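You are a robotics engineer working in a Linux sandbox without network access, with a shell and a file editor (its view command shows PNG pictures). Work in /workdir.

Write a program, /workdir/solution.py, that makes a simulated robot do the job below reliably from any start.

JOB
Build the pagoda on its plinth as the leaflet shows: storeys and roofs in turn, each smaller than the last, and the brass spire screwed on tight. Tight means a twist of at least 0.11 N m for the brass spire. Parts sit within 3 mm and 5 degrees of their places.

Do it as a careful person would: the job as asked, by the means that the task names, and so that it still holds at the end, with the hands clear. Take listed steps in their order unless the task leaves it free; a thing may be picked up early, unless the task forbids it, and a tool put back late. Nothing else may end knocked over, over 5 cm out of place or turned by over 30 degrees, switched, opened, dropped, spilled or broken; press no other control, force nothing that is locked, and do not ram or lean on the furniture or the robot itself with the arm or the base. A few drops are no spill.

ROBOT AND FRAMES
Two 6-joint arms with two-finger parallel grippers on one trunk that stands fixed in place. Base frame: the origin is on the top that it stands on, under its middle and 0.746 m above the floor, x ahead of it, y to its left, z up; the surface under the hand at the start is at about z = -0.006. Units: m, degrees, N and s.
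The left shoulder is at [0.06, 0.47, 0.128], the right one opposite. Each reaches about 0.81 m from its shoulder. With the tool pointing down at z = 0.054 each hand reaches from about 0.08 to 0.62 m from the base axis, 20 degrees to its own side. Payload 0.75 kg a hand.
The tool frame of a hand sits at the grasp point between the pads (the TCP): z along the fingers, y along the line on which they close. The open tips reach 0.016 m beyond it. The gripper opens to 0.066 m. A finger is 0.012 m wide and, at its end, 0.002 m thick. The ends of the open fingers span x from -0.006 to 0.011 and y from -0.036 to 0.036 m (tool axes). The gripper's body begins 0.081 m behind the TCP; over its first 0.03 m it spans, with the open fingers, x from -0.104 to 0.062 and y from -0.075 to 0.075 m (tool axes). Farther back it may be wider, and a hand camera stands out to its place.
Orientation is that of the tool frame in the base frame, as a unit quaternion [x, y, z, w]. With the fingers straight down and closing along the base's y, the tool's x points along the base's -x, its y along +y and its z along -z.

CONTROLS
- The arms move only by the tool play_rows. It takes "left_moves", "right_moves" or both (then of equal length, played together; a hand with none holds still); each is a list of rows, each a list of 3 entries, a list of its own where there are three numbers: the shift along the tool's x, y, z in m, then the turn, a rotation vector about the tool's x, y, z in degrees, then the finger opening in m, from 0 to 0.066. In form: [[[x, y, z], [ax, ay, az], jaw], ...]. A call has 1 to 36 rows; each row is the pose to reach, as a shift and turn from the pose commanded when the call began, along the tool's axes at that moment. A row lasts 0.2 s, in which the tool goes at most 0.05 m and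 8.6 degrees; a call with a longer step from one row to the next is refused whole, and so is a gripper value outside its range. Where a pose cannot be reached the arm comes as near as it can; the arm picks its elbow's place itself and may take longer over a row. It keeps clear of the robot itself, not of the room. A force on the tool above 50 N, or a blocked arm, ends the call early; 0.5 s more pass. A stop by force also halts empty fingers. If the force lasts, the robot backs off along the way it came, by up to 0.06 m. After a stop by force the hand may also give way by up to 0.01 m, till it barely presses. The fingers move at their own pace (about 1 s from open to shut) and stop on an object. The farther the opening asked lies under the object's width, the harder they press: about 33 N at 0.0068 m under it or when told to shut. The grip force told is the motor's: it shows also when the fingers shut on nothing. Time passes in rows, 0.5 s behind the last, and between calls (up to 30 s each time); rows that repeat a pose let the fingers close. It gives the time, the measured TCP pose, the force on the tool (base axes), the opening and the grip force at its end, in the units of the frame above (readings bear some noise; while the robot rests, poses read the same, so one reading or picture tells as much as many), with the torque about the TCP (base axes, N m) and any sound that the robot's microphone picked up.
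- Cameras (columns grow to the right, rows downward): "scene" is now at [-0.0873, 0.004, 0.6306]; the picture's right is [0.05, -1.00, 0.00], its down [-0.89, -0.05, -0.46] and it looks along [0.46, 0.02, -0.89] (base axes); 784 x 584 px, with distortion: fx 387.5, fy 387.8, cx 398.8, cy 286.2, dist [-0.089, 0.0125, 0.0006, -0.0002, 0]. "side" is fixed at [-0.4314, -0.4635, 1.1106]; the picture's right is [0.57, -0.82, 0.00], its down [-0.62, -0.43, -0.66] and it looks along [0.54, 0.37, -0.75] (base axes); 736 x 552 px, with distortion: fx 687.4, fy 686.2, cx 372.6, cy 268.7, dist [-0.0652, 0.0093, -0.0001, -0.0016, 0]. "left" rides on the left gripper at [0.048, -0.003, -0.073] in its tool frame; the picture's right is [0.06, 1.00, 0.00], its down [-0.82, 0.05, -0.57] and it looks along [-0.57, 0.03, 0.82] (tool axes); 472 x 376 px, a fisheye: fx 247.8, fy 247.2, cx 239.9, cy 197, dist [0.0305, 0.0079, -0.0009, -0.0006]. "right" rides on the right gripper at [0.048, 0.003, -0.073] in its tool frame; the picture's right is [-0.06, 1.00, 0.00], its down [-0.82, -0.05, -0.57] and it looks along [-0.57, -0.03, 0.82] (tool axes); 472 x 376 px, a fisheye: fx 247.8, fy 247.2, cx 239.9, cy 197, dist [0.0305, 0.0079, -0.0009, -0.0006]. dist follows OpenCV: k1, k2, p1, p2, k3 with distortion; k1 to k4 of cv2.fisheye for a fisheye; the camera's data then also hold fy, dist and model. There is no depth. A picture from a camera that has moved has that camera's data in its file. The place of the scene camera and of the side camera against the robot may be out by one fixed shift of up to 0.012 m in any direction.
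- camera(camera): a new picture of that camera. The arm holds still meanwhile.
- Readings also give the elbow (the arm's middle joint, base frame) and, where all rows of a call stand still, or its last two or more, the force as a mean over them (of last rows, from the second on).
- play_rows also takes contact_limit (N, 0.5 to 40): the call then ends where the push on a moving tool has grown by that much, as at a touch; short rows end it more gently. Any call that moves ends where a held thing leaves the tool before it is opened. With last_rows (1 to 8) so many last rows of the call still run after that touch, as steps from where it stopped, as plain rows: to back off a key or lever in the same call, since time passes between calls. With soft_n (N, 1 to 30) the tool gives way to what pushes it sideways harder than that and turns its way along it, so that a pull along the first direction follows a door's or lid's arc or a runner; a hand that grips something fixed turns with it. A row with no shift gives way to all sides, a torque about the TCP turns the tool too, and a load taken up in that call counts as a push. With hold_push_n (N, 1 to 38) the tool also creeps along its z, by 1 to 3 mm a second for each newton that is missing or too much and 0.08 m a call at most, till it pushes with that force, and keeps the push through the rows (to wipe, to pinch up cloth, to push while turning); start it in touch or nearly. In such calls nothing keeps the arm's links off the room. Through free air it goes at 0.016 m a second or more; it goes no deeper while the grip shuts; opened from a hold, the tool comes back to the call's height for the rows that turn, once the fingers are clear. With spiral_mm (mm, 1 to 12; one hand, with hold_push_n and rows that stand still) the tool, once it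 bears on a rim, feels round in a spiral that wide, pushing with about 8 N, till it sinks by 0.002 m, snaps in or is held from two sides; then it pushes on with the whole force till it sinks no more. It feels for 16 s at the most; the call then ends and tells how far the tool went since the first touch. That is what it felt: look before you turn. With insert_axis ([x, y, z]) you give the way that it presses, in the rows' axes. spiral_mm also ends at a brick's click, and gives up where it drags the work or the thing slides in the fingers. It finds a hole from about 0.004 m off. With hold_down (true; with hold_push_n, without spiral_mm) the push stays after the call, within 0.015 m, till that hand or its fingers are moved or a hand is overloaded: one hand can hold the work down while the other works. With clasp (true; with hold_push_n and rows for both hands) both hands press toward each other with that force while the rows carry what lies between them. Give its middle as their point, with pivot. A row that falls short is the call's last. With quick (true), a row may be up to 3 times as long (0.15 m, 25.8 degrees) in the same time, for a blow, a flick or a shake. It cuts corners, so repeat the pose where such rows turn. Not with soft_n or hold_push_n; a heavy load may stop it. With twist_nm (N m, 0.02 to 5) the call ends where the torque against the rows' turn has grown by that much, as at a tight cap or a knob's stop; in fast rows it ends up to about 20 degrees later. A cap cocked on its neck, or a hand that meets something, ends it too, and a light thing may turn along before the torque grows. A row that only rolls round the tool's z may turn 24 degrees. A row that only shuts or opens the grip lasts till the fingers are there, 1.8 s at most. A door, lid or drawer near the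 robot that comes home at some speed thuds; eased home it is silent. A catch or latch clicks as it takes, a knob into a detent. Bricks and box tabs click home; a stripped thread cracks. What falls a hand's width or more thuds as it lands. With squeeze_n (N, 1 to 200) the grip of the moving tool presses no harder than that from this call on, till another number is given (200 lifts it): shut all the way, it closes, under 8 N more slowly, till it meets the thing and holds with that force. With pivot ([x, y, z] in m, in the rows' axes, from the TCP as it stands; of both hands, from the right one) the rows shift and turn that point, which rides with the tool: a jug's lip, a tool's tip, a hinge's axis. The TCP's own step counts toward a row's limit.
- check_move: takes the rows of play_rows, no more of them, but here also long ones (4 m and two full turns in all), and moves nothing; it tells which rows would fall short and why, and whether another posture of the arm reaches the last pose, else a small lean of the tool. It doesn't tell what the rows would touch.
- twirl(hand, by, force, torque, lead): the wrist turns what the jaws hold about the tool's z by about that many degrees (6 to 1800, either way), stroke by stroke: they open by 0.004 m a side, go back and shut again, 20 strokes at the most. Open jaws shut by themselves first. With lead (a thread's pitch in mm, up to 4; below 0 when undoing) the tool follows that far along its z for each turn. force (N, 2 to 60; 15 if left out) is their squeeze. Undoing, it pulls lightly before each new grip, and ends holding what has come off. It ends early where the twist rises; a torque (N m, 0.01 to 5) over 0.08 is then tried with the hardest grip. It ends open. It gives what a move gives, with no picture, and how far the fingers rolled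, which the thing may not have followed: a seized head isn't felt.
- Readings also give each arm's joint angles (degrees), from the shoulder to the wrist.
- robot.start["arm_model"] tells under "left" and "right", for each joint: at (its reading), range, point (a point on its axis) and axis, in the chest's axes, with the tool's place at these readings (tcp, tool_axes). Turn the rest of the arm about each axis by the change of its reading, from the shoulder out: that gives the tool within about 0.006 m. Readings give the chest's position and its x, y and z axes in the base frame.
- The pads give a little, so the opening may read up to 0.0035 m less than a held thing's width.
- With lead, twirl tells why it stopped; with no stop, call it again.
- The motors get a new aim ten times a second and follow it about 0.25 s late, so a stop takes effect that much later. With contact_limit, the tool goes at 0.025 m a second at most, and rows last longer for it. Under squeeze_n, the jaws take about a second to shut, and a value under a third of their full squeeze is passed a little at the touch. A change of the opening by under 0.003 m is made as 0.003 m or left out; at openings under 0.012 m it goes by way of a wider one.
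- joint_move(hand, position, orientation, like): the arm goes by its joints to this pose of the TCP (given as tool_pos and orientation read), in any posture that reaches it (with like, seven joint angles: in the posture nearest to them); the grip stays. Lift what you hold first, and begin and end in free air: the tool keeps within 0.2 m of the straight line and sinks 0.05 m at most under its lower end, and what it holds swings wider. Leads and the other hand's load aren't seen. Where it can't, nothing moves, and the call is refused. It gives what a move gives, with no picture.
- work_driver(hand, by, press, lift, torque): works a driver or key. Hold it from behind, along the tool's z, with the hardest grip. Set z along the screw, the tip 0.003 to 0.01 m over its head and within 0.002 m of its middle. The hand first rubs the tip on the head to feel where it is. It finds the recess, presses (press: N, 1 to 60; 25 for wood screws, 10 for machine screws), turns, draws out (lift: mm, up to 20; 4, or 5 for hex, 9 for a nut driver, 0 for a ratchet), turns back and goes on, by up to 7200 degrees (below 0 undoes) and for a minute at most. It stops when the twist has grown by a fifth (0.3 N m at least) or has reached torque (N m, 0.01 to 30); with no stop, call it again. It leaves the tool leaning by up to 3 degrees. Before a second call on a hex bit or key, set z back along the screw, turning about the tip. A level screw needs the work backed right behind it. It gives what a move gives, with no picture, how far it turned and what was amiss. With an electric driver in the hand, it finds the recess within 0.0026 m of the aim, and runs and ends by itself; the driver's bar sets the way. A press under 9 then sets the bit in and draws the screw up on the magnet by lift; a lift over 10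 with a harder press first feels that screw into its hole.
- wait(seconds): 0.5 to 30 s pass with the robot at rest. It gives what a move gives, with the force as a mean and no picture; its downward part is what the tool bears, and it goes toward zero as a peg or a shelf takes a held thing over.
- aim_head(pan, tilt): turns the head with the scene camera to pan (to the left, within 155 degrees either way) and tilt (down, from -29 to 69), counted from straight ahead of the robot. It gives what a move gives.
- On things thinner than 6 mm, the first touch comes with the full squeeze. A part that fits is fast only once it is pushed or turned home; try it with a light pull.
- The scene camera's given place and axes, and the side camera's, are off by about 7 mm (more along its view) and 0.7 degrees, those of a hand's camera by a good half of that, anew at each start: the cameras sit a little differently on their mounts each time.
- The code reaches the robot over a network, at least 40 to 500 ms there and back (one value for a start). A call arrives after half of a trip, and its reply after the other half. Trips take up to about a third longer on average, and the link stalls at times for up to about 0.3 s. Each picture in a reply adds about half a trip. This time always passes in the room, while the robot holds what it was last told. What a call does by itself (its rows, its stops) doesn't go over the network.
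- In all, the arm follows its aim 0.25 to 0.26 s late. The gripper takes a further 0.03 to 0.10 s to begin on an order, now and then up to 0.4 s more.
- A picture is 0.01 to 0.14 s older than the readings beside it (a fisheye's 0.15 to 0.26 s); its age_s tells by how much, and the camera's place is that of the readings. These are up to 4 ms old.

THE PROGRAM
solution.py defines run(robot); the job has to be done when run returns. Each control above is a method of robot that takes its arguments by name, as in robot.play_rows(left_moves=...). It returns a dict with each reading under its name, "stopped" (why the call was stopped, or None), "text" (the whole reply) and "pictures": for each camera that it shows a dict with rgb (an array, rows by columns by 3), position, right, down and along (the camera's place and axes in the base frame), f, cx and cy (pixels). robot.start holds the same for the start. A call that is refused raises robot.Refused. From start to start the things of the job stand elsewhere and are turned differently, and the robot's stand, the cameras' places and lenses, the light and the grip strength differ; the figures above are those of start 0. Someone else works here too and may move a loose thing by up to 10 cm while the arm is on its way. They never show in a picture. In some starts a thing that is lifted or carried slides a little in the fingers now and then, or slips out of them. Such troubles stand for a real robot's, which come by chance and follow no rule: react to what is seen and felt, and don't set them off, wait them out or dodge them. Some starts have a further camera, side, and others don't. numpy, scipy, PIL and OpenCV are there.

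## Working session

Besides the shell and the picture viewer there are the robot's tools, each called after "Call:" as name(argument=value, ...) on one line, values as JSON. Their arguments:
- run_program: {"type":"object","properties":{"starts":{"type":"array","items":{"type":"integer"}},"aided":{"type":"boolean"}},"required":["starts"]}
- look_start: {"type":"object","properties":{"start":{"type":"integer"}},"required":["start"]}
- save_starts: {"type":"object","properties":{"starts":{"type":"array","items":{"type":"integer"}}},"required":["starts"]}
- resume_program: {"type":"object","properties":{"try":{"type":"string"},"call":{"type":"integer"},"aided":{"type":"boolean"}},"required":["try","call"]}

Start 0 reads:
time: 0.0
left_tool_pos: [0.3482, 0.2315, 0.2477]
left_orientation: [0.001, 1.0, 0.007, -0.009]
left_wrist_force: [-1.3, -0.4, -0.6]
left_moment: [0.02, -0.01, -0.01]
left_finger_gap: 0.066
left_finger_force: 0.0
left_joint angles: [39.6, 3.9, 0.0, 81.5, 0.1, 95.9, 39.4]
left_elbow: [0.121, 0.4189, 0.4229]
right_tool_pos: [0.3337, -0.1086, 0.2111]
right_orientation: [-0.003, 1.0, -0.009, -0.007]
right_wrist_force: [0.1, -0.3, -1.0]
right_moment: [0.02, 0.03, 0.04]
right_finger_gap: 0.066
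right_finger_force: 0.1
right_joint angles: [52.8, 20.1, 0.0, 65.9, 0.1, 95.4, 52.5]
right_elbow: [0.1559, -0.343, 0.3889]
chest position: [0.0, -0.0001, 0.1278]
chest axes: [[1.0, 0.0, 0.0], [0.0, 1.0, 0.0], [0.0, 0.0, 1.0]]
head pan, tilt: [3.1, 62.7]
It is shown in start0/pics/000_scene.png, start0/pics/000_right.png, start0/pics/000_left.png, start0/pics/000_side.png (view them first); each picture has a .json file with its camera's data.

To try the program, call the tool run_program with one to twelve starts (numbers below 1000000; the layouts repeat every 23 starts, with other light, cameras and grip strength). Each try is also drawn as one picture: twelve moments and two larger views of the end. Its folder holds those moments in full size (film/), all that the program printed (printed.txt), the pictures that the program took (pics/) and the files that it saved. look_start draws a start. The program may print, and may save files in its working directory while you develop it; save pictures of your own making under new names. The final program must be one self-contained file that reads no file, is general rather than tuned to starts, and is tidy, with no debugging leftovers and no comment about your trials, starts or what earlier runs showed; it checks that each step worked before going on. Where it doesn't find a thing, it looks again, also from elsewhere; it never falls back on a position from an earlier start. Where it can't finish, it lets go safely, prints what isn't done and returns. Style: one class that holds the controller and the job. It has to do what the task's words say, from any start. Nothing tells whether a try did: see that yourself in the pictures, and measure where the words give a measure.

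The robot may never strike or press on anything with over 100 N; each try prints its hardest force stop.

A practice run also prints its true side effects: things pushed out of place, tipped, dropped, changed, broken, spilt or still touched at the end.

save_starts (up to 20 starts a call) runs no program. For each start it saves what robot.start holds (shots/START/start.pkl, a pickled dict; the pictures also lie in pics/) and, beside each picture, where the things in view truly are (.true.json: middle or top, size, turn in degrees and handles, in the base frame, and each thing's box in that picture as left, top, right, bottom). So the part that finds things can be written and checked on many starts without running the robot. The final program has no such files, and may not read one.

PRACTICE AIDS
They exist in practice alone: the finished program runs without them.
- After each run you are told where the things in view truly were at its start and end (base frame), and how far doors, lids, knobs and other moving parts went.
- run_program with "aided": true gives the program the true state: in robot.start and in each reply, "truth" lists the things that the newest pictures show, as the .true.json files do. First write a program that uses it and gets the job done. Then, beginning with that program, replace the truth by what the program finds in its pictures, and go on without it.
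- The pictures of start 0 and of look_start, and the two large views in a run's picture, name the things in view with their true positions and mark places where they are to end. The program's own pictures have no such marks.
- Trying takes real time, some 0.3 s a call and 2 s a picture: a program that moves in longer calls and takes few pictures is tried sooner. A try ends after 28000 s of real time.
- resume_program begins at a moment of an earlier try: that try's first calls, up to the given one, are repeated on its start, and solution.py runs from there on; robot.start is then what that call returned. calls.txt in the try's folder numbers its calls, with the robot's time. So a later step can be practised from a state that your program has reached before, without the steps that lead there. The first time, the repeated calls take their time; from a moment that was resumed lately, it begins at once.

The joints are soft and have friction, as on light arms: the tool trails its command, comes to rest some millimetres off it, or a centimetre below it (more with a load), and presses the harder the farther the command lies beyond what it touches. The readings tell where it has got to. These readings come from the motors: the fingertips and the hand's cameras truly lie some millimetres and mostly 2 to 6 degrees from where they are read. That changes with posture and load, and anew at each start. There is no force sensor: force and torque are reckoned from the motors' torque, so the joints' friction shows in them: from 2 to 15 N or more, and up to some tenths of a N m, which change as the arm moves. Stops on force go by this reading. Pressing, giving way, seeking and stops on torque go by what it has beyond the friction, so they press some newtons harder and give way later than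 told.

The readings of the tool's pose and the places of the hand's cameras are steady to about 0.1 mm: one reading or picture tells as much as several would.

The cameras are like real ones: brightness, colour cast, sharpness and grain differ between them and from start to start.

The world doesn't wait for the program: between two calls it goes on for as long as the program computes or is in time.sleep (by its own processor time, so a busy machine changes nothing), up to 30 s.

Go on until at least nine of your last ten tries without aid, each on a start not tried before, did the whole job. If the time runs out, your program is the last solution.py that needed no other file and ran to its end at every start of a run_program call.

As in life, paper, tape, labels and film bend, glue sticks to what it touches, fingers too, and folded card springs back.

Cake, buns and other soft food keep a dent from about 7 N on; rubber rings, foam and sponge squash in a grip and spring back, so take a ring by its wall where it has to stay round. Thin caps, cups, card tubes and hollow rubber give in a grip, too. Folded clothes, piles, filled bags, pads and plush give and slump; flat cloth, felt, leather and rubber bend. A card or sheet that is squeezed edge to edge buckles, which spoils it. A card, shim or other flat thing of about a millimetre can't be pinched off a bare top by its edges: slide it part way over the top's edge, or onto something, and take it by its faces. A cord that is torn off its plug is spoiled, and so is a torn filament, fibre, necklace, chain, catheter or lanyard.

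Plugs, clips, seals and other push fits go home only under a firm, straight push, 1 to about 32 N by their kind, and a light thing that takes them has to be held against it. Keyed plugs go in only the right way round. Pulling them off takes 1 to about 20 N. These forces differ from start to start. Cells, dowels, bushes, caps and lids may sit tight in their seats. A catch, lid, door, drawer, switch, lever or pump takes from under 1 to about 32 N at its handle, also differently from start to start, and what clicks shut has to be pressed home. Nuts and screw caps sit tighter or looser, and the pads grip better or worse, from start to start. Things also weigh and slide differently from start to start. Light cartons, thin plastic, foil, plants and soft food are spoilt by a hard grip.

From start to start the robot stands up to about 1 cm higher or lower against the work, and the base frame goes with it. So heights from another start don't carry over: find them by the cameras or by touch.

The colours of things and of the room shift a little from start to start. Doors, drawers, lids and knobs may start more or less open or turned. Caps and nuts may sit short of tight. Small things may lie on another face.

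```bash
cd /workdir; ls -laR . | head -50; nproc; free -g; python3 -c "import cv2, scipy, numpy; print(cv2.__version__, scipy.__version__, numpy.__version__)"
```

```text
.:
total 16
drwxr-xr-x  4 agent agent 4096 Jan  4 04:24 .
drwxr-xr-x 22 root  root  4096 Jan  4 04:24 ..
drwxr-xr-x  2 agent agent 4096 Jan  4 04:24 pics
drwxr-xr-x  3 agent agent 4096 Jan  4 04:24 start0

./pics:
total 8
drwxr-xr-x 2 agent agent 4096 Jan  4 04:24 .
drwxr-xr-x 4 agent agent 4096 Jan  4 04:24 ..

./start0:
total 12
drwxr-xr-x 3 agent agent 4096 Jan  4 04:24 .
drwxr-xr-x 4 agent agent 4096 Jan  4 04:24 ..
drwxr-xr-x 2 agent agent 4096 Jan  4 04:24 pics

./start0/pics:
total 1692
drwxr-xr-x 2 agent agent   4096 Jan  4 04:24 .
drwxr-xr-x 3 agent agent   4096 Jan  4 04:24 ..
-rw-r--r-- 1 agent agent    275 Jan  1  1970 000_left.json
-rw-r--r-- 1 agent agent 259626 Jan  1  1970 000_left.png
-rw-r--r-- 1 agent agent    277 Jan  1  1970 000_right.json
-rw-r--r-- 1 agent agent 237013 Jan  1  1970 000_right.png
-rw-r--r-- 1 agent agent    276 Jan  1  1970 000_scene.json
-rw-r--r-- 1 agent agent 648330 Jan  1  1970 000_scene.png
-rw-r--r-- 1 agent agent    278 Jan  1  1970 000_side.json
-rw-r--r-- 1 agent agent 553219 Jan  1  1970 000_side.png
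2
               total        used        free      shared  buff/cache   available
Mem:               3           0           3           0           0           3
Swap:              0           0           0
4.12.0 1.16.1 2.3.5
```

View /workdir/start0/pics/000_scene.png

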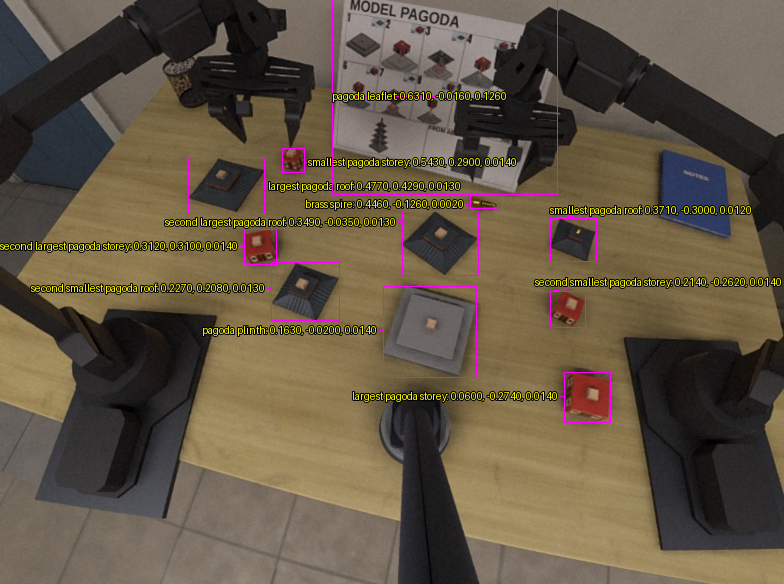

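View /workdir/start0/pics/000_right.png

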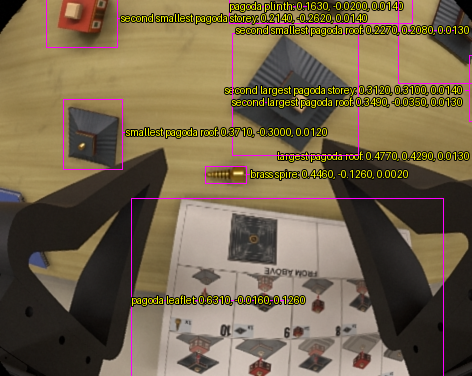

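View /workdir/start0/pics/000_left.png

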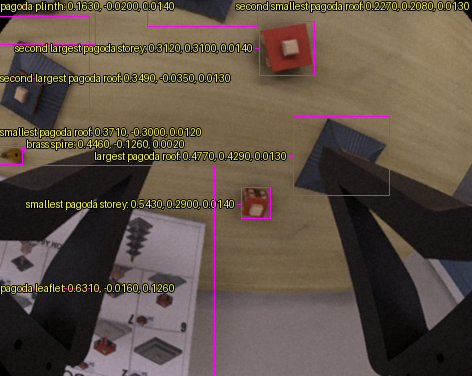

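View /workdir/start0/pics/000_side.png

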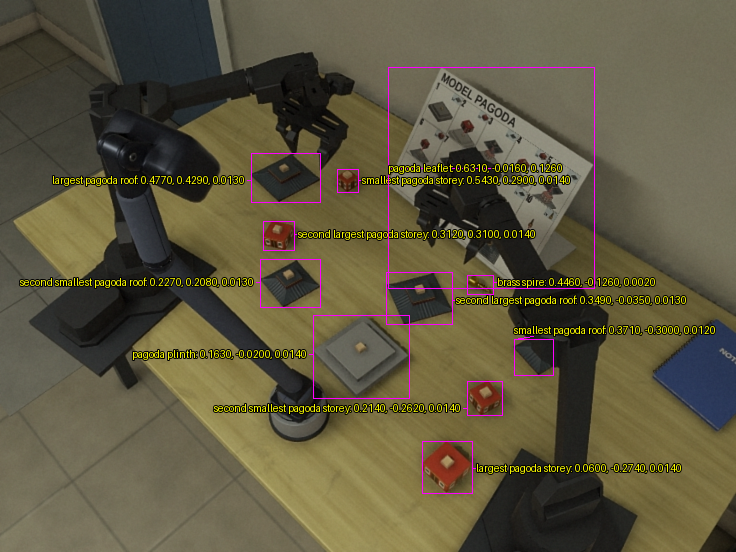

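Call:
save_starts(starts=[0,1,2,3,4,5,6,7,8,9,10,11])

```text
shots/0: start.pkl, pics/000_scene.true.json, pics/000_right.true.json, pics/000_left.true.json, pics/000_side.true.json
shots/1: start.pkl, pics/000_scene.true.json, pics/000_right.true.json, pics/000_left.true.json, pics/000_side.true.json
shots/2: start.pkl, pics/000_scene.true.json, pics/000_right.true.json, pics/000_left.true.json, pics/000_side.true.json
shots/3: start.pkl, pics/000_scene.true.json, pics/000_right.true.json, pics/000_left.true.json, pics/000_side.true.json
shots/4: start.pkl, pics/000_scene.true.json, pics/000_right.true.json, pics/000_left.true.json, pics/000_side.true.json
shots/5: start.pkl, pics/000_scene.true.json, pics/000_right.true.json, pics/000_left.true.json, pics/000_side.true.json
shots/6: start.pkl, pics/000_scene.true.json, pics/000_right.true.json, pics/000_left.true.json, pics/000_side.true.json
shots/7: start.pkl, pics/000_scene.true.json, pics/000_right.true.json, pics/000_left.true.json, pics/000_side.true.json
shots/8: start.pkl, pics/000_scene.true.json, pics/000_right.true.json, pics/000_left.true.json, pics/000_side.true.json
shots/9: start.pkl, pics/000_scene.true.json, pics/000_right.true.json, pics/000_left.true.json, pics/000_side.true.json
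shots/10: start.pkl, pics/000_scene.true.json, pics/000_right.true.json, pics/000_left.true.json, pics/000_side.true.json
shots/11: start.pkl, pics/000_scene.true.json, pics/000_right.true.json, pics/000_left.true.json, pics/000_side.true.json
```

```bash
cd /workdir; cat start0/pics/*.json; ls -R shots | head -40; pip list 2>/dev/null
```

```text
{"position": [0.3005, 0.2281, 0.3217], "right": [-0.0568, 0.9983, 0.0152], "down": [0.8263, 0.0384, 0.5619], "along": [0.5604, 0.0445, -0.8271], "f": 247.8, "cx": 239.9, "cy": 197.0, "fy": 247.2, "dist": [0.0305, 0.0079, -0.0009, -0.0006], "model": "fisheye", "age_s": 0.222}{"position": [0.2872, -0.1054, 0.2857], "right": [0.0541, 0.9984, -0.0189], "down": [0.8244, -0.034, 0.5651], "along": [0.5635, -0.0462, -0.8249], "f": 247.8, "cx": 239.9, "cy": 197.0, "fy": 247.2, "dist": [0.0305, 0.0079, -0.0009, -0.0006], "model": "fisheye", "age_s": 0.195}{"position": [-0.0873, 0.004, 0.6306], "right": [0.0542, -0.9985, 0.0], "down": [-0.8872, -0.0482, -0.4589], "along": [0.4583, 0.0249, -0.8885], "f": 387.5, "cx": 398.8, "cy": 286.2, "fy": 387.8, "dist": [-0.089, 0.0125, 0.0006, -0.0002, 0], "model": "radial", "age_s": 0.022}{"position": [-0.4314, -0.4635, 1.1106], "right": [0.566, -0.8244, 0.0], "down": [-0.6221, -0.4271, -0.6562], "along": [0.541, 0.3714, -0.7546], "f": 687.4, "cx": 372.6, "cy": 268.7, "fy": 686.2, "dist": [-0.0652, 0.0093, -0.0001, -0.0016, 0], "model": "radial", "age_s": 0.074}shots:
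0
1
10
11
2
3
4
5
6
7
8
9

shots/0:
pics
start.pkl

shots/0/pics:
000_left.json
000_left.png
000_left.true.json
000_right.json
000_right.png
000_right.true.json
000_scene.json
000_scene.png
000_scene.true.json
000_side.json
000_side.png
000_side.true.json

shots/1:
pics
start.pkl

shots/1/pics:
000_left.json
000_left.png
000_left.true.json
```

Call:
save_starts(starts=[12,13,14,15,16,17,18,19,20,21,22])

```text
shots/12: start.pkl, pics/000_scene.true.json, pics/000_right.true.json, pics/000_left.true.json, pics/000_side.true.json
shots/13: start.pkl, pics/000_scene.true.json, pics/000_right.true.json, pics/000_left.true.json, pics/000_side.true.json
shots/14: start.pkl, pics/000_scene.true.json, pics/000_right.true.json, pics/000_left.true.json, pics/000_side.true.json
shots/15: start.pkl, pics/000_scene.true.json, pics/000_right.true.json, pics/000_left.true.json, pics/000_side.true.json
shots/16: start.pkl, pics/000_scene.true.json, pics/000_right.true.json, pics/000_left.true.json, pics/000_side.true.json
shots/17: start.pkl, pics/000_scene.true.json, pics/000_right.true.json, pics/000_left.true.json, pics/000_side.true.json
shots/18: start.pkl, pics/000_scene.true.json, pics/000_right.true.json, pics/000_left.true.json, pics/000_side.true.json
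shots/19: start.pkl, pics/000_scene.true.json, pics/000_right.true.json, pics/000_left.true.json, pics/000_side.true.json
shots/20: start.pkl, pics/000_scene.true.json, pics/000_right.true.json, pics/000_left.true.json, pics/000_side.true.json
shots/21: start.pkl, pics/000_scene.true.json, pics/000_right.true.json, pics/000_left.true.json, pics/000_side.true.json
shots/22: start.pkl, pics/000_scene.true.json, pics/000_right.true.json, pics/000_left.true.json, pics/000_side.true.json
```

```bash
cd /workdir; cat > dump.py <<'E'
import json,pickle,glob
import numpy as np
from PIL import Image, ImageDraw
N=['pagoda plinth','largest pagoda storey','largest pagoda roof','second largest pagoda storey','second largest pagoda roof','second smallest pagoda storey','second smallest pagoda roof','smallest pagoda storey','smallest pagoda roof','brass spire','pagoda leaflet']
for s in range(23):
    d=pickle.load(open(f'shots/{s}/start.pkl','rb'))
    th={}
    for f in glob.glob(f'shots/{s}/pics/*.true.json'):
        for t in json.load(open(f))['things']: th[t['name']]=t
    print(s,len(d['pictures']),' '.join('%5.2f,%5.2f'%tuple(th[n]['centre'][:2]) if n in th else '     -     ' for n in N), [ (n,th[n]['centre'][:2]) for n in th if n not in N], set(th[n]['tilt'] for n in th))
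ims=[Image.open(f'shots/{s}/pics/000_scene.png') for s in range(23)]
for k in range(4):
    M=Image.new('RGB',(784*2,584*3))
    for i,im in enumerate(ims[k*6:k*6+6]): M.paste(im,((i%2)*784,(i//2)*584))
    M.save(f'pics/m{k}.jpg',quality=90)
E
python3 dump.py
```

```text
0 4  0.16,-0.02  0.06,-0.27  0.48, 0.43  0.31, 0.31  0.35,-0.04  0.21,-0.26  0.23, 0.21  0.54, 0.29  0.37,-0.30  0.45,-0.13  0.63,-0.02 [] {0, 102}
1 4  0.23,-0.28  0.45,-0.05  0.21, 0.28  0.24, 0.12  0.37,-0.25  0.43,-0.35  0.29,-0.01  0.25,-0.16  0.63,-0.43  0.19,-0.07      -      [('pen pot', [0.545, 0.598])] {0, 102}
2 4  0.21,-0.06  0.43,-0.51  0.44, 0.30  0.19, 0.35  0.42,-0.01  0.25,-0.27  0.13, 0.09  0.34, 0.12  0.14,-0.33  0.41,-0.18  0.63,-0.13 [] {0, 102}
3 4  0.15,-0.11  0.31,-0.08  0.40, 0.31 -0.03, 0.12  0.33,-0.22  0.01,-0.28  0.30, 0.07  0.08, 0.11  0.33,-0.37  0.09,-0.25  0.53,-0.07 [] {0, 102}
4 4  0.12, 0.18  0.45,-0.17  0.46, 0.55  0.25, 0.49  0.38, 0.07  0.33,-0.24  0.35, 0.31  0.50, 0.21  0.33,-0.11  0.29, 0.17      -      [('notebook', [0.701, -0.413])] {0, 102}
5 4  0.25, 0.04  0.16,-0.18  0.33, 0.32  0.36, 0.19  0.40,-0.17  0.09,-0.26  0.20, 0.21  0.11, 0.34  0.43,-0.33  0.17,-0.35  0.62, 0.02 [] {0, 102}
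6 4  0.34, 0.16  0.27,-0.19  0.31, 0.49  0.38, 0.32  0.34,-0.03  0.43,-0.14  0.14, 0.20  0.47, 0.41  0.17,-0.30  0.38,-0.29  0.62, 0.08 [] {0, 102}
7 4  0.34, 0.15  0.29,-0.34  0.29, 0.46  0.18, 0.29  0.28,-0.04  0.13,-0.20  0.12,-0.05  0.12, 0.06  0.42,-0.24  0.04,-0.33  0.55, 0.10 [] {0, 102}
8 4  0.21, 0.19  0.14,-0.05  0.50, 0.51  0.35, 0.40  0.42,-0.04  0.20,-0.29  0.46, 0.10  0.41, 0.30  0.03,-0.28  0.25,-0.12  0.68, 0.02 [] {0, 102}
9 4  0.13, 0.11  0.26,-0.03  0.44, 0.43  0.15, 0.32  0.36,-0.23  0.18,-0.27  0.35, 0.21  0.42,-0.10  0.20,-0.37  0.49,-0.34  0.64, 0.05 [] {0, 102}
10 4  0.22,-0.01  0.32,-0.47  0.46, 0.30  0.43, 0.05  0.49,-0.11  0.50,-0.40  0.14, 0.27  0.25,-0.19  0.34,-0.31  0.19,-0.29  0.69, 0.04 [] {0, 102}
11 4  0.17, 0.13  0.12,-0.15  0.28, 0.35 -0.04, 0.21  0.35, 0.05  0.26,-0.17  0.37, 0.21  0.02, 0.33  0.33,-0.39  0.51,-0.30  0.58, 0.13 [] {0, 102}
12 4  0.20,-0.01  0.07,-0.28  0.43, 0.30  0.23, 0.20  0.25,-0.48  0.37,-0.28  0.35, 0.13  0.18, 0.28  0.12,-0.16  0.34,-0.19  0.67,-0.01 [] {0, 102}
13 4  0.20, 0.02  0.38,-0.19  0.44, 0.04  0.37, 0.29  0.26,-0.30  0.12,-0.21  0.42, 0.47  0.34, 0.14  0.01,-0.17  0.11,-0.30  0.64,-0.01 [] {0, 102}
14 4  0.25,-0.01  0.15,-0.25  0.41, 0.35  0.17, 0.35  0.48,-0.06  0.27,-0.22  0.48, 0.18  0.33, 0.22  0.49,-0.42  0.36,-0.26  0.72, 0.07 [] {0, 102}
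15 4  0.30, 0.01  0.22,-0.21  0.41, 0.35  0.11, 0.30  0.37,-0.20  0.11,-0.09  0.38, 0.15  0.12, 0.02  0.12,-0.31 -0.05,-0.21  0.62,-0.10 [] {0, 102}
16 4  0.19,-0.07  0.17,-0.22  0.30, 0.31  0.04, 0.12  0.40,-0.11  0.41,-0.44  0.36, 0.06  0.26,-0.18  0.39,-0.33  0.53,-0.10  0.69,-0.10 [] {0, 102}
17 4  0.34,-0.06  0.03,-0.18  0.33, 0.46  0.21, 0.24  0.25,-0.24  0.07,-0.30  0.30, 0.10  0.16, 0.01  0.22,-0.39  0.13,-0.09  0.58,-0.03 [] {0, 102}
18 4  0.25, 0.02  0.24,-0.39  0.43, 0.37  0.21, 0.29  0.46,-0.25  0.09,-0.15  0.44, 0.20  0.41, 0.09  0.34,-0.24  0.27,-0.32  0.65, 0.05 [] {0, 102}
19 4  0.25, 0.07  0.10,-0.14  0.34, 0.41  0.08, 0.17  0.39,-0.13  0.59,-0.20  0.41, 0.26  0.38, 0.05  0.28,-0.28  0.38,-0.28  0.64, 0.14 [] {0, 102}
20 4  0.19, 0.00  0.30,-0.24  0.38, 0.40  0.35, 0.05  0.15,-0.18  0.27,-0.37  0.22, 0.21  0.19, 0.35  0.38,-0.05  0.34,-0.15  0.60, 0.04 [] {0, 102}
21 4  0.42,-0.07  0.17,-0.31  0.42, 0.37  0.17, 0.24  0.40, 0.16  0.27, 0.01  0.25, 0.44  0.27, 0.08  0.39,-0.25  0.61,-0.15  0.70, 0.13 [] {0, 102}
22 4  0.40,-0.07  0.53, 0.07  0.33, 0.47  0.20, 0.31  0.20,-0.27  0.40,-0.32  0.32, 0.21  0.43, 0.09  0.54,-0.24  0.29, 0.07  0.68, 0.17 [] {0, 102}
```

View /workdir/pics/m0.jpg

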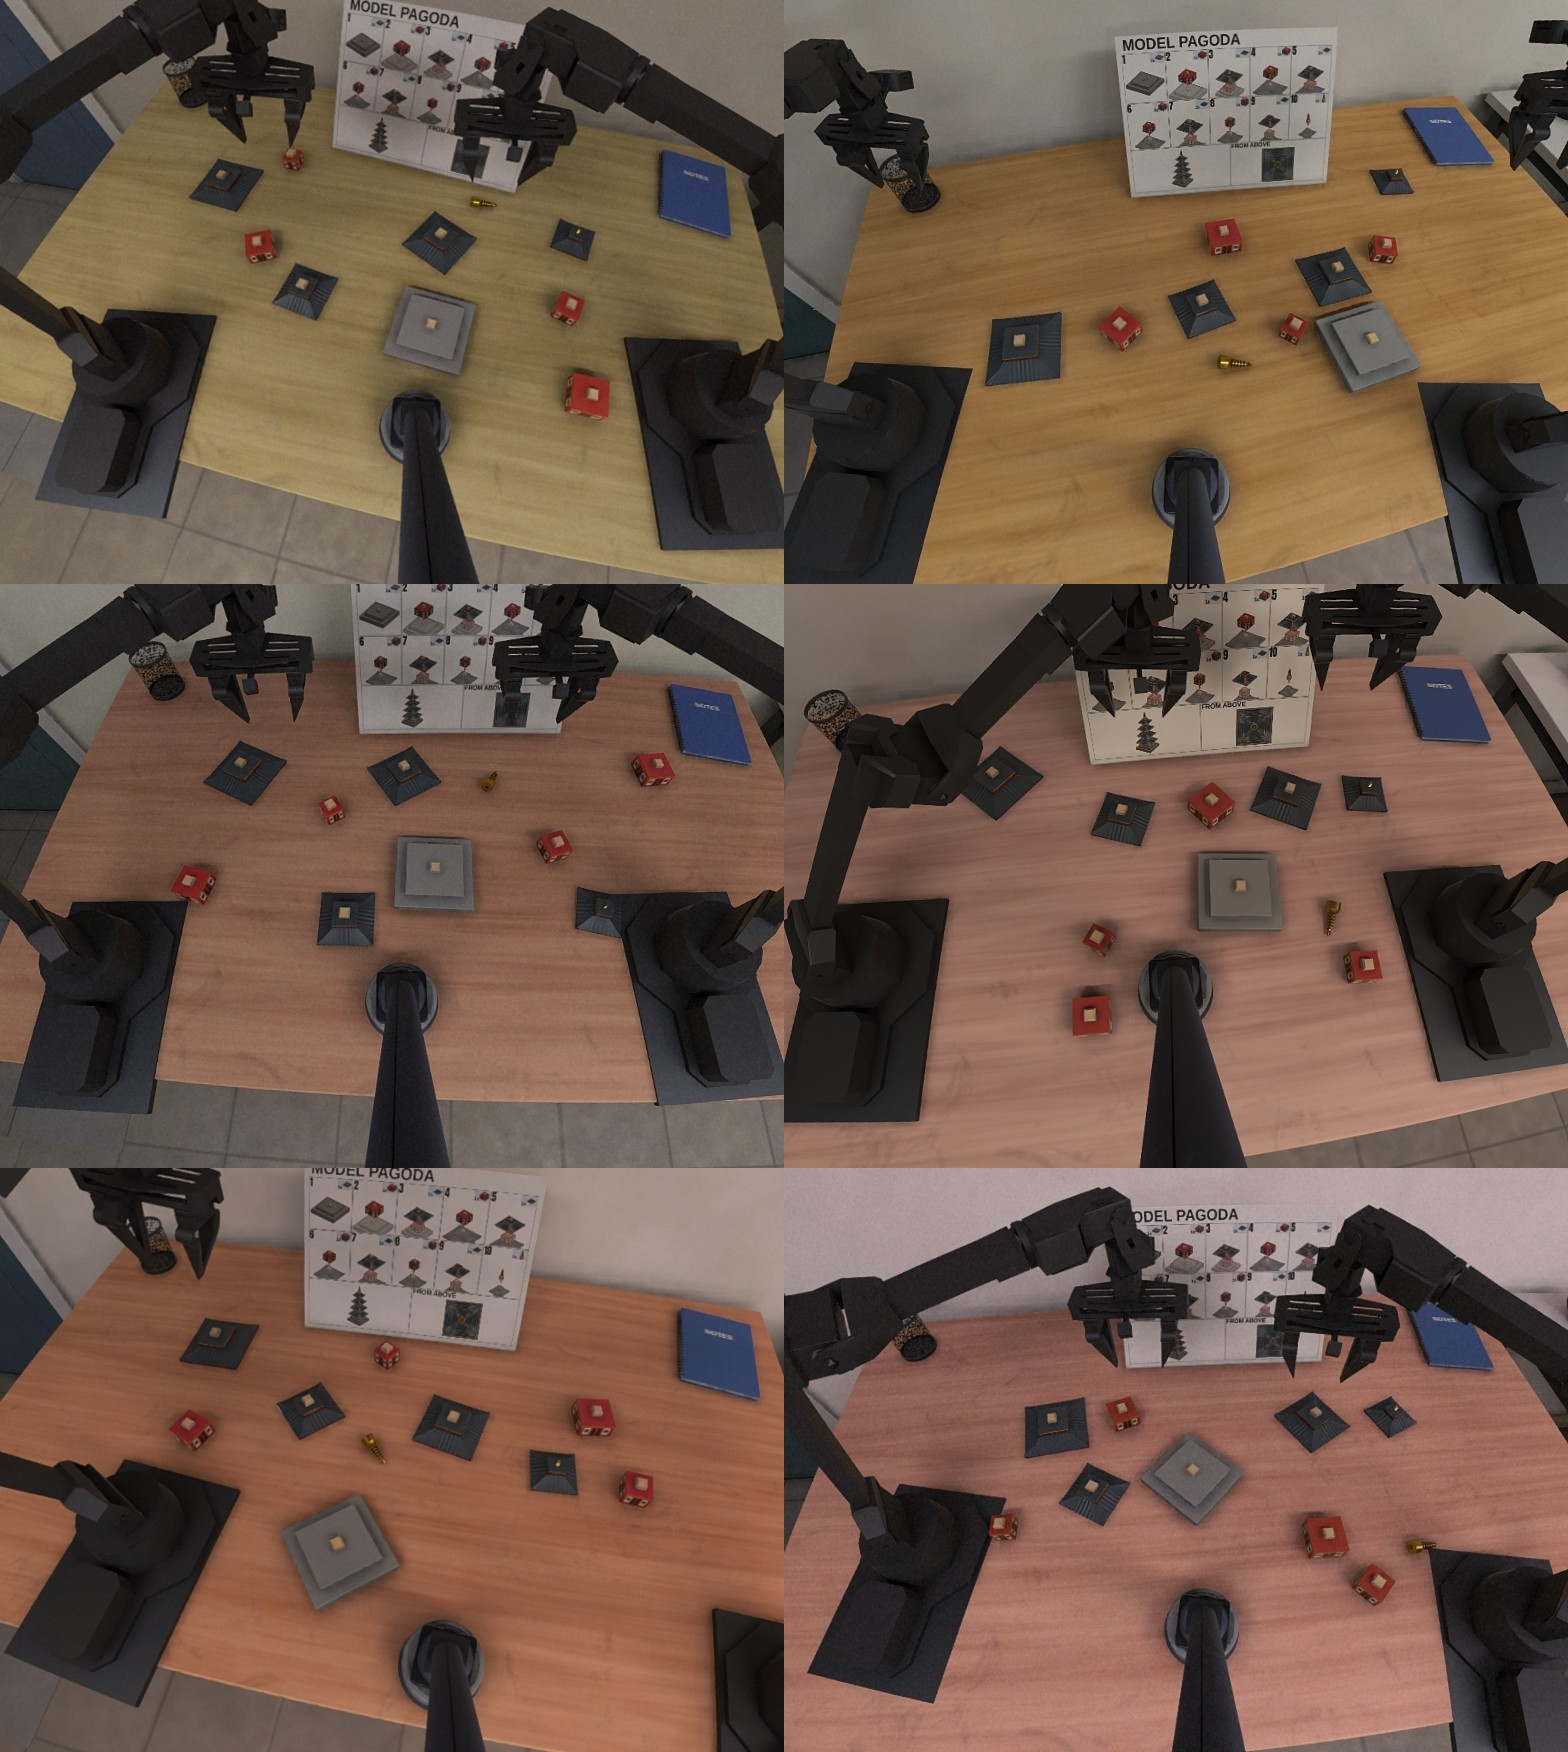

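```bash
cd /workdir; cat > solution.py <<'E'
import numpy as np
from scipy.spatial.transform import Rotation as Rot
def down(yaw=0,pitch=0):
    return Rot.from_euler('z',yaw,degrees=True)*Rot.from_euler('y',-pitch,degrees=True)*Rot.from_quat([0,1,0,0])
def run(robot):
    st=robot.start
    print([k for k in st])
    print(st.get('truth'))
    cmd={h:(np.array(st[h+'_tool_pos']),Rot.from_quat(st[h+'_orientation'])) for h in ('left','right')}
    def move(h,p,R,jaw=0.066,**kw):
        p0,R0=cmd[h]
        d=R0.inv().apply(np.array(p)-p0); rv=(R0.inv()*R).as_rotvec(degrees=True)
        n=int(max(2,np.ceil(np.linalg.norm(d)/0.03),np.ceil(np.linalg.norm(rv)/7)))
        rows=[[list(d*k/n),list(rv*k/n),jaw] for k in range(1,n+1)]
        r=robot.play_rows(**{h+'_moves':rows},**kw)
        cmd[h]=(np.array(p),R)
        print(h,'cmd',np.round(p,4),'got',r[h+'_tool_pos'],'rot err',np.round((Rot.from_quat(r[h+'_orientation'])*R.inv()).as_rotvec(degrees=True),2),r['stopped'],list(r['pictures']),r[h+'_wrist_force'],r['time'])
        return r
    def pic(c):
        r=robot.camera(camera=c)
        return r
    r=move('left',[0.33,0.35,0.2],down(0)); print(r['text'])
    r=move('right',[0.42,-0.03,0.17],down(-15,35)); r=pic('right'); print(r['text'])
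    r=move('right',[0.35,-0.035,0.07],down(53)); pic('right')
    r=move('right',[0.446,-0.126,0.05],down(0)); pic('right')
    r=move('right',[0.371,-0.3,0.06],down(-23)); pic('right')
    r=move('right',[0.214,-0.262,0.07],down(65)); pic('right')
    r=move('right',[0.163,-0.02,0.08],down(76)); pic('right')
    r=move('right',[0.163,-0.02,0.08],down(76),0.0); r=move('right',[0.163,-0.02,0.08],down(76),0.0); pic('right')
    r=move('right',[0.163,-0.06,0.05],down(76,45)); pic('right')
    r=move('right',[0.163,-0.06,0.15],down(76,45));
    r=move('right',[0.35,-0.08,0.15],down(53,45))
    r=move('right',[0.35,-0.08,0.05],down(53,45)); pic('right')
    r=move('right',[0.35,-0.08,0.15],down(53,45))
    pic('scene')
E
```

```text
(no output)
```

Call:
run_program(starts=[0], aided=true)

```text
start 0: the program ran to its end; ended at 29 s after 24 calls; force stops 0; side effects: none; picture: runs/003_start0/film.png
truly, at the start (base frame, m): pagoda plinth middle [0.163, -0.02, 0.014], turned 166.0 degrees; largest pagoda storey middle [0.06, -0.274, 0.014], turned 168.0 degrees; largest pagoda roof middle [0.477, 0.429, 0.013], turned 164.0 degrees; second largest pagoda storey middle [0.312, 0.31, 0.014], turned 17.0 degrees; second largest pagoda roof middle [0.349, -0.035, 0.013], turned 53.0 degrees; second smallest pagoda storey middle [0.214, -0.262, 0.014], turned 155.0 degrees; second smallest pagoda roof middle [0.227, 0.208, 0.013], turned 72.0 degrees; smallest pagoda storey middle [0.543, 0.29, 0.014], turned 79.0 degrees; smallest pagoda roof middle [0.371, -0.3, 0.012], turned 157.0 degrees; brass spire middle [0.446, -0.126, 0.002], turned -88.0 degrees; pagoda leaflet middle [0.631, -0.016, 0.126], turned -106.0 degrees
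truly, at the end (base frame, m): pagoda plinth middle [0.163, -0.02, 0.014], turned 166.0 degrees; largest pagoda storey middle [0.06, -0.274, 0.014], turned 168.0 degrees; largest pagoda roof middle [0.477, 0.429, 0.013], turned 164.0 degrees; second largest pagoda storey middle [0.312, 0.31, 0.014], turned 17.0 degrees; second largest pagoda roof middle [0.349, -0.035, 0.013], turned 53.0 degrees; second smallest pagoda storey middle [0.214, -0.262, 0.014], turned 155.0 degrees; second smallest pagoda roof middle [0.227, 0.208, 0.013], turned 72.0 degrees; smallest pagoda storey middle [0.543, 0.29, 0.014], turned 79.0 degrees; smallest pagoda roof middle [0.371, -0.3, 0.012], turned 157.0 degrees; brass spire middle [0.446, -0.126, 0.002], turned -88.0 degrees; pagoda leaflet middle [0.631, -0.016, 0.126], turned -106.0 degrees
[-0.006, 0.259]}]
left cmd [0.33 0.35 0.2 ] got [0.3315, 0.3469, 0.2007] rot err [ 0.    0.23 -0.23] None [] [3.5, -2.2, 1.2] 1.6
time: 1.6
left_tool_pos: [0.3315, 0.3469, 0.2007]
left_orientation: [0.002, 1.0, 0.0, -0.002]
left_wrist_force: [3.5, -2.2, 1.2]
left_moment: [0.02, 0.05, 0.01]
left_finger_gap: 0.066
left_finger_force: 0.0
left_joint angles: [24.4, -11.1, 0.0, 107.5, 0.1, 83.8, 24.1]
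left_elbow: [0.0611, 0.4701, 0.434]
right_tool_pos: [0.3337, -0.1086, 0.211]
right_orientation: [-0.003, 1.0, -0.009, -0.007]
right_wrist_force: [1.1, 2.1, 0.6]
right_moment: [0.01, 0.01, 0.03]
right_finger_gap: 0.066
right_finger_force: 0.1
right_joint angles: [52.8, 20.1, 0.0, 65.9, 0.0, 95.4, 52.5]
right_elbow: [0.1559, -0.343, 0.3889]
left joints allow a turn about the tool's z of: [190.0, -150.0]
chest position: [0.0, -0.0001, 0.1278]
chest axes: [[1.0, 0.0, 0.0], [0.0, 1.0, 0.0], [0.0, 0.0, 1.0]]
head pan, tilt: [3.1, 62.7]
right cmd [ 0.42 -0.03  0.17] got [0.4206, -0.0326, 0.1695] rot err [-0.13  0.63 -0.01] None [] [-3.0, -5.8, -2.3] 3.5
taken
right cmd [ 0.35  -0.035  0.07 ] got [0.3463, -0.0358, 0.0715] rot err [-0.26 -0.26 -0.18] None [] [-4.8, -5.2, -0.7] 6.5
right cmd [ 0.446 -0.126  0.05 ] got [0.4451, -0.1245, 0.0523] rot err [0.11 0.34 0.57] None [] [-1.3, -0.5, -1.0] 8.9
right cmd [ 0.371 -0.3    0.06 ] got [0.3712, -0.2971, 0.0579] rot err [0.36 0.63 0.63] None [] [3.7, 1.8, -1.0] 11.1
right cmd [ 0.214 -0.262  0.07 ] got [0.2164, -0.2603, 0.07] rot err [ 0.34 -0.32 -0.48] None [] [1.5, 2.1, -0.2] 14.6
right cmd [ 0.163 -0.02   0.08 ] got [0.1643, -0.0226, 0.081] rot err [-0.4  -0.6   0.03] None [] [-1.5, -5.4, -0.1] 17.2
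right cmd [ 0.163 -0.02   0.08 ] got [0.1645, -0.0215, 0.081] rot err [-0.24 -0.62 -0.22] None [] [-1.0, -5.3, -0.2] 19.2
right cmd [ 0.163 -0.02   0.08 ] got [0.1645, -0.0215, 0.081] rot err [-0.24 -0.62 -0.22] None [] [-0.9, -4.6, -0.7] 20.2
right cmd [ 0.163 -0.06   0.05 ] got [0.1663, -0.0592, 0.0477] rot err [-0.34 -0.52  0.05] None [] [0.7, 4.0, -1.8] 22.6
right cmd [ 0.163 -0.06   0.15 ] got [0.1657, -0.0646, 0.1414] rot err [-0.71 -0.24 -0.3 ] None [] [0.6, -0.5, -2.4] 24.2
right cmd [ 0.35 -0.08  0.15] got [0.3469, -0.0814, 0.1504] rot err [0.01 0.19 0.14] None [] [-2.6, -2.7, -0.5] 26.2
right cmd [ 0.35 -0.08  0.05] got [0.3499, -0.0775, 0.0571] rot err [ 0.68 -0.1   0.27] None [] [0.7, 1.1, 1.5] 27.7
right cmd [ 0.35 -0.08  0.15] got [0.3505, -0.0855, 0.1403] rot err [-0.68  0.92 -0.4 ] None [] [-0.1, 0.8, -2.2] 29.3
```

```bash
cd /workdir; ls runs/003_start0 runs/003_start0/*/; cat runs/003_start0/calls.txt | cut -c1-200| head -30; head -c 1500 runs/003_start0/printed.txt; cat > mont.py <<'E'
import sys
from PIL import Image, ImageDraw
def mont(files,out,cols=3,scale=1.0,crop=None):
    ims=[Image.open(f).convert('RGB') for f in files]
    if crop: ims=[i.crop(crop) for i in ims]
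    ims=[i.resize((int(i.width*scale),int(i.height*scale)),Image.LANCZOS) for i in ims]
    w=max(i.width for i in ims);h=max(i.height for i in ims)
    rows=(len(ims)+cols-1)//cols
    M=Image.new('RGB',(w*cols,h*rows))
    for k,i in enumerate(ims):
        ImageDraw.Draw(i).text((3,3),files[k].split('/')[-1],fill=(0,255,0))
        M.paste(i,((k%cols)*w,(k//cols)*h))
    M.save(out,quality=92)
if __name__=='__main__':
    mont(sys.argv[4:],sys.argv[1],int(sys.argv[2]),float(sys.argv[3]))
E
python3 mont.py pics/a.jpg 2 1.7 $(ls runs/003_start0/pics/*right.png | sed -n 2,5p); python3 mont.py pics/b.jpg 2 1.7 $(ls runs/003_start0/pics/*right.png | sed -n 6,10p)
```

```text
runs/003_start0:
calls.txt
film
film.png
pics
printed.txt
solution.py

runs/003_start0/film/:
00_0s.png
01_6s.png
02_6s.png
03_15s.png
04_15s.png
05_20s.png
06_20s.png
07_26s.png
08_26s.png
09_29s.png
10_29s.png
11_29s.png

runs/003_start0/pics/:
000_left.json
000_left.png
000_right.json
000_right.png
000_scene.json
000_scene.png
000_side.json
000_side.png
003_right.json
003_right.png
006_right.json
006_right.png
008_right.json
008_right.png
010_right.json
010_right.png
013_right.json
013_right.png
015_right.json
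015_right.png
019_right.json
019_right.png
021_right.json
021_right.png
026_right.json
026_right.png
028_scene.json
028_scene.png
1 1.6 s play_rows
2 3.5 s play_rows
3 3.6 s camera
4 6.5 s play_rows
5 6.6 s camera
6 8.9 s play_rows
7 9.0 s camera
8 11.1 s play_rows
9 11.2 s camera
10 14.6 s play_rows
11 14.7 s camera
12 17.2 s play_rows
13 17.3 s camera
14 19.2 s play_rows
15 20.2 s play_rows
16 20.3 s camera
17 22.6 s play_rows
18 22.7 s camera
19 24.2 s play_rows
20 26.2 s play_rows
21 27.7 s play_rows
22 27.8 s camera
23 29.3 s play_rows
24 29.4 s camera
['stopped', 'text', 'time', 'left_tool_pos', 'left_orientation', 'left_wrist_force', 'left_moment', 'left_finger_gap', 'left_finger_force', 'left_joint angles', 'left_elbow', 'right_tool_pos', 'right_orientation', 'right_wrist_force', 'right_moment', 'right_finger_gap', 'right_finger_force', 'right_joint angles', 'right_elbow', 'chest position', 'chest axes', 'head pan, tilt', 'truth', 'pictures', 'arm_model']
[{'name': 'pagoda plinth', 'centre': [0.163, -0.02, 0.014], 'size': [0.13, 0.13, 0.041], 'yaw': 166.0, 'tilt': 0, 'foot_top_z': [-0.006, 0.035]}, {'name': 'largest pagoda storey', 'centre': [0.06, -0.274, 0.014], 'size': [0.058, 0.058, 0.04], 'yaw': 168.0, 'tilt': 0, 'foot_top_z': [-0.006, 0.034]}, {'name': 'largest pagoda roof', 'centre': [0.477, 0.429, 0.013], 'size': [0.12, 0.12, 0.038], 'yaw': 164.0, 'tilt': 0, 'foot_top_z': [-0.006, 0.032]}, {'name': 'second largest pagoda storey', 'centre': [0.312, 0.31, 0.014], 'size': [0.05, 0.05, 0.04], 'yaw': 17.0, 'tilt': 0, 'foot_top_z': [-0.006, 0.034]}, {'name': 'second largest pagoda roof', 'centre': [0.349, -0.035, 0.013], 'size': [0.105, 0.105, 0.038], 'yaw': 53.0, 'tilt': 0, 'foot_top_z': [-0.006, 0.032]}, {'name': 'second smallest pagoda storey', 'centre': [0.214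, -0.262, 0.014], 'size': [0.042, 0.042, 0.04], 'yaw': 155.0, 'tilt': 0, 'foot_top_z': [-0.006, 0.034]}, {'name': 'second smallest pagoda roof', 'centre': [0.227, 0.208, 0.013], 'size': [0.09, 0.09, 0.038], 'yaw': 72.0, 'tilt': 0, 'foot_top_z': [-0.006, 0.032]
```

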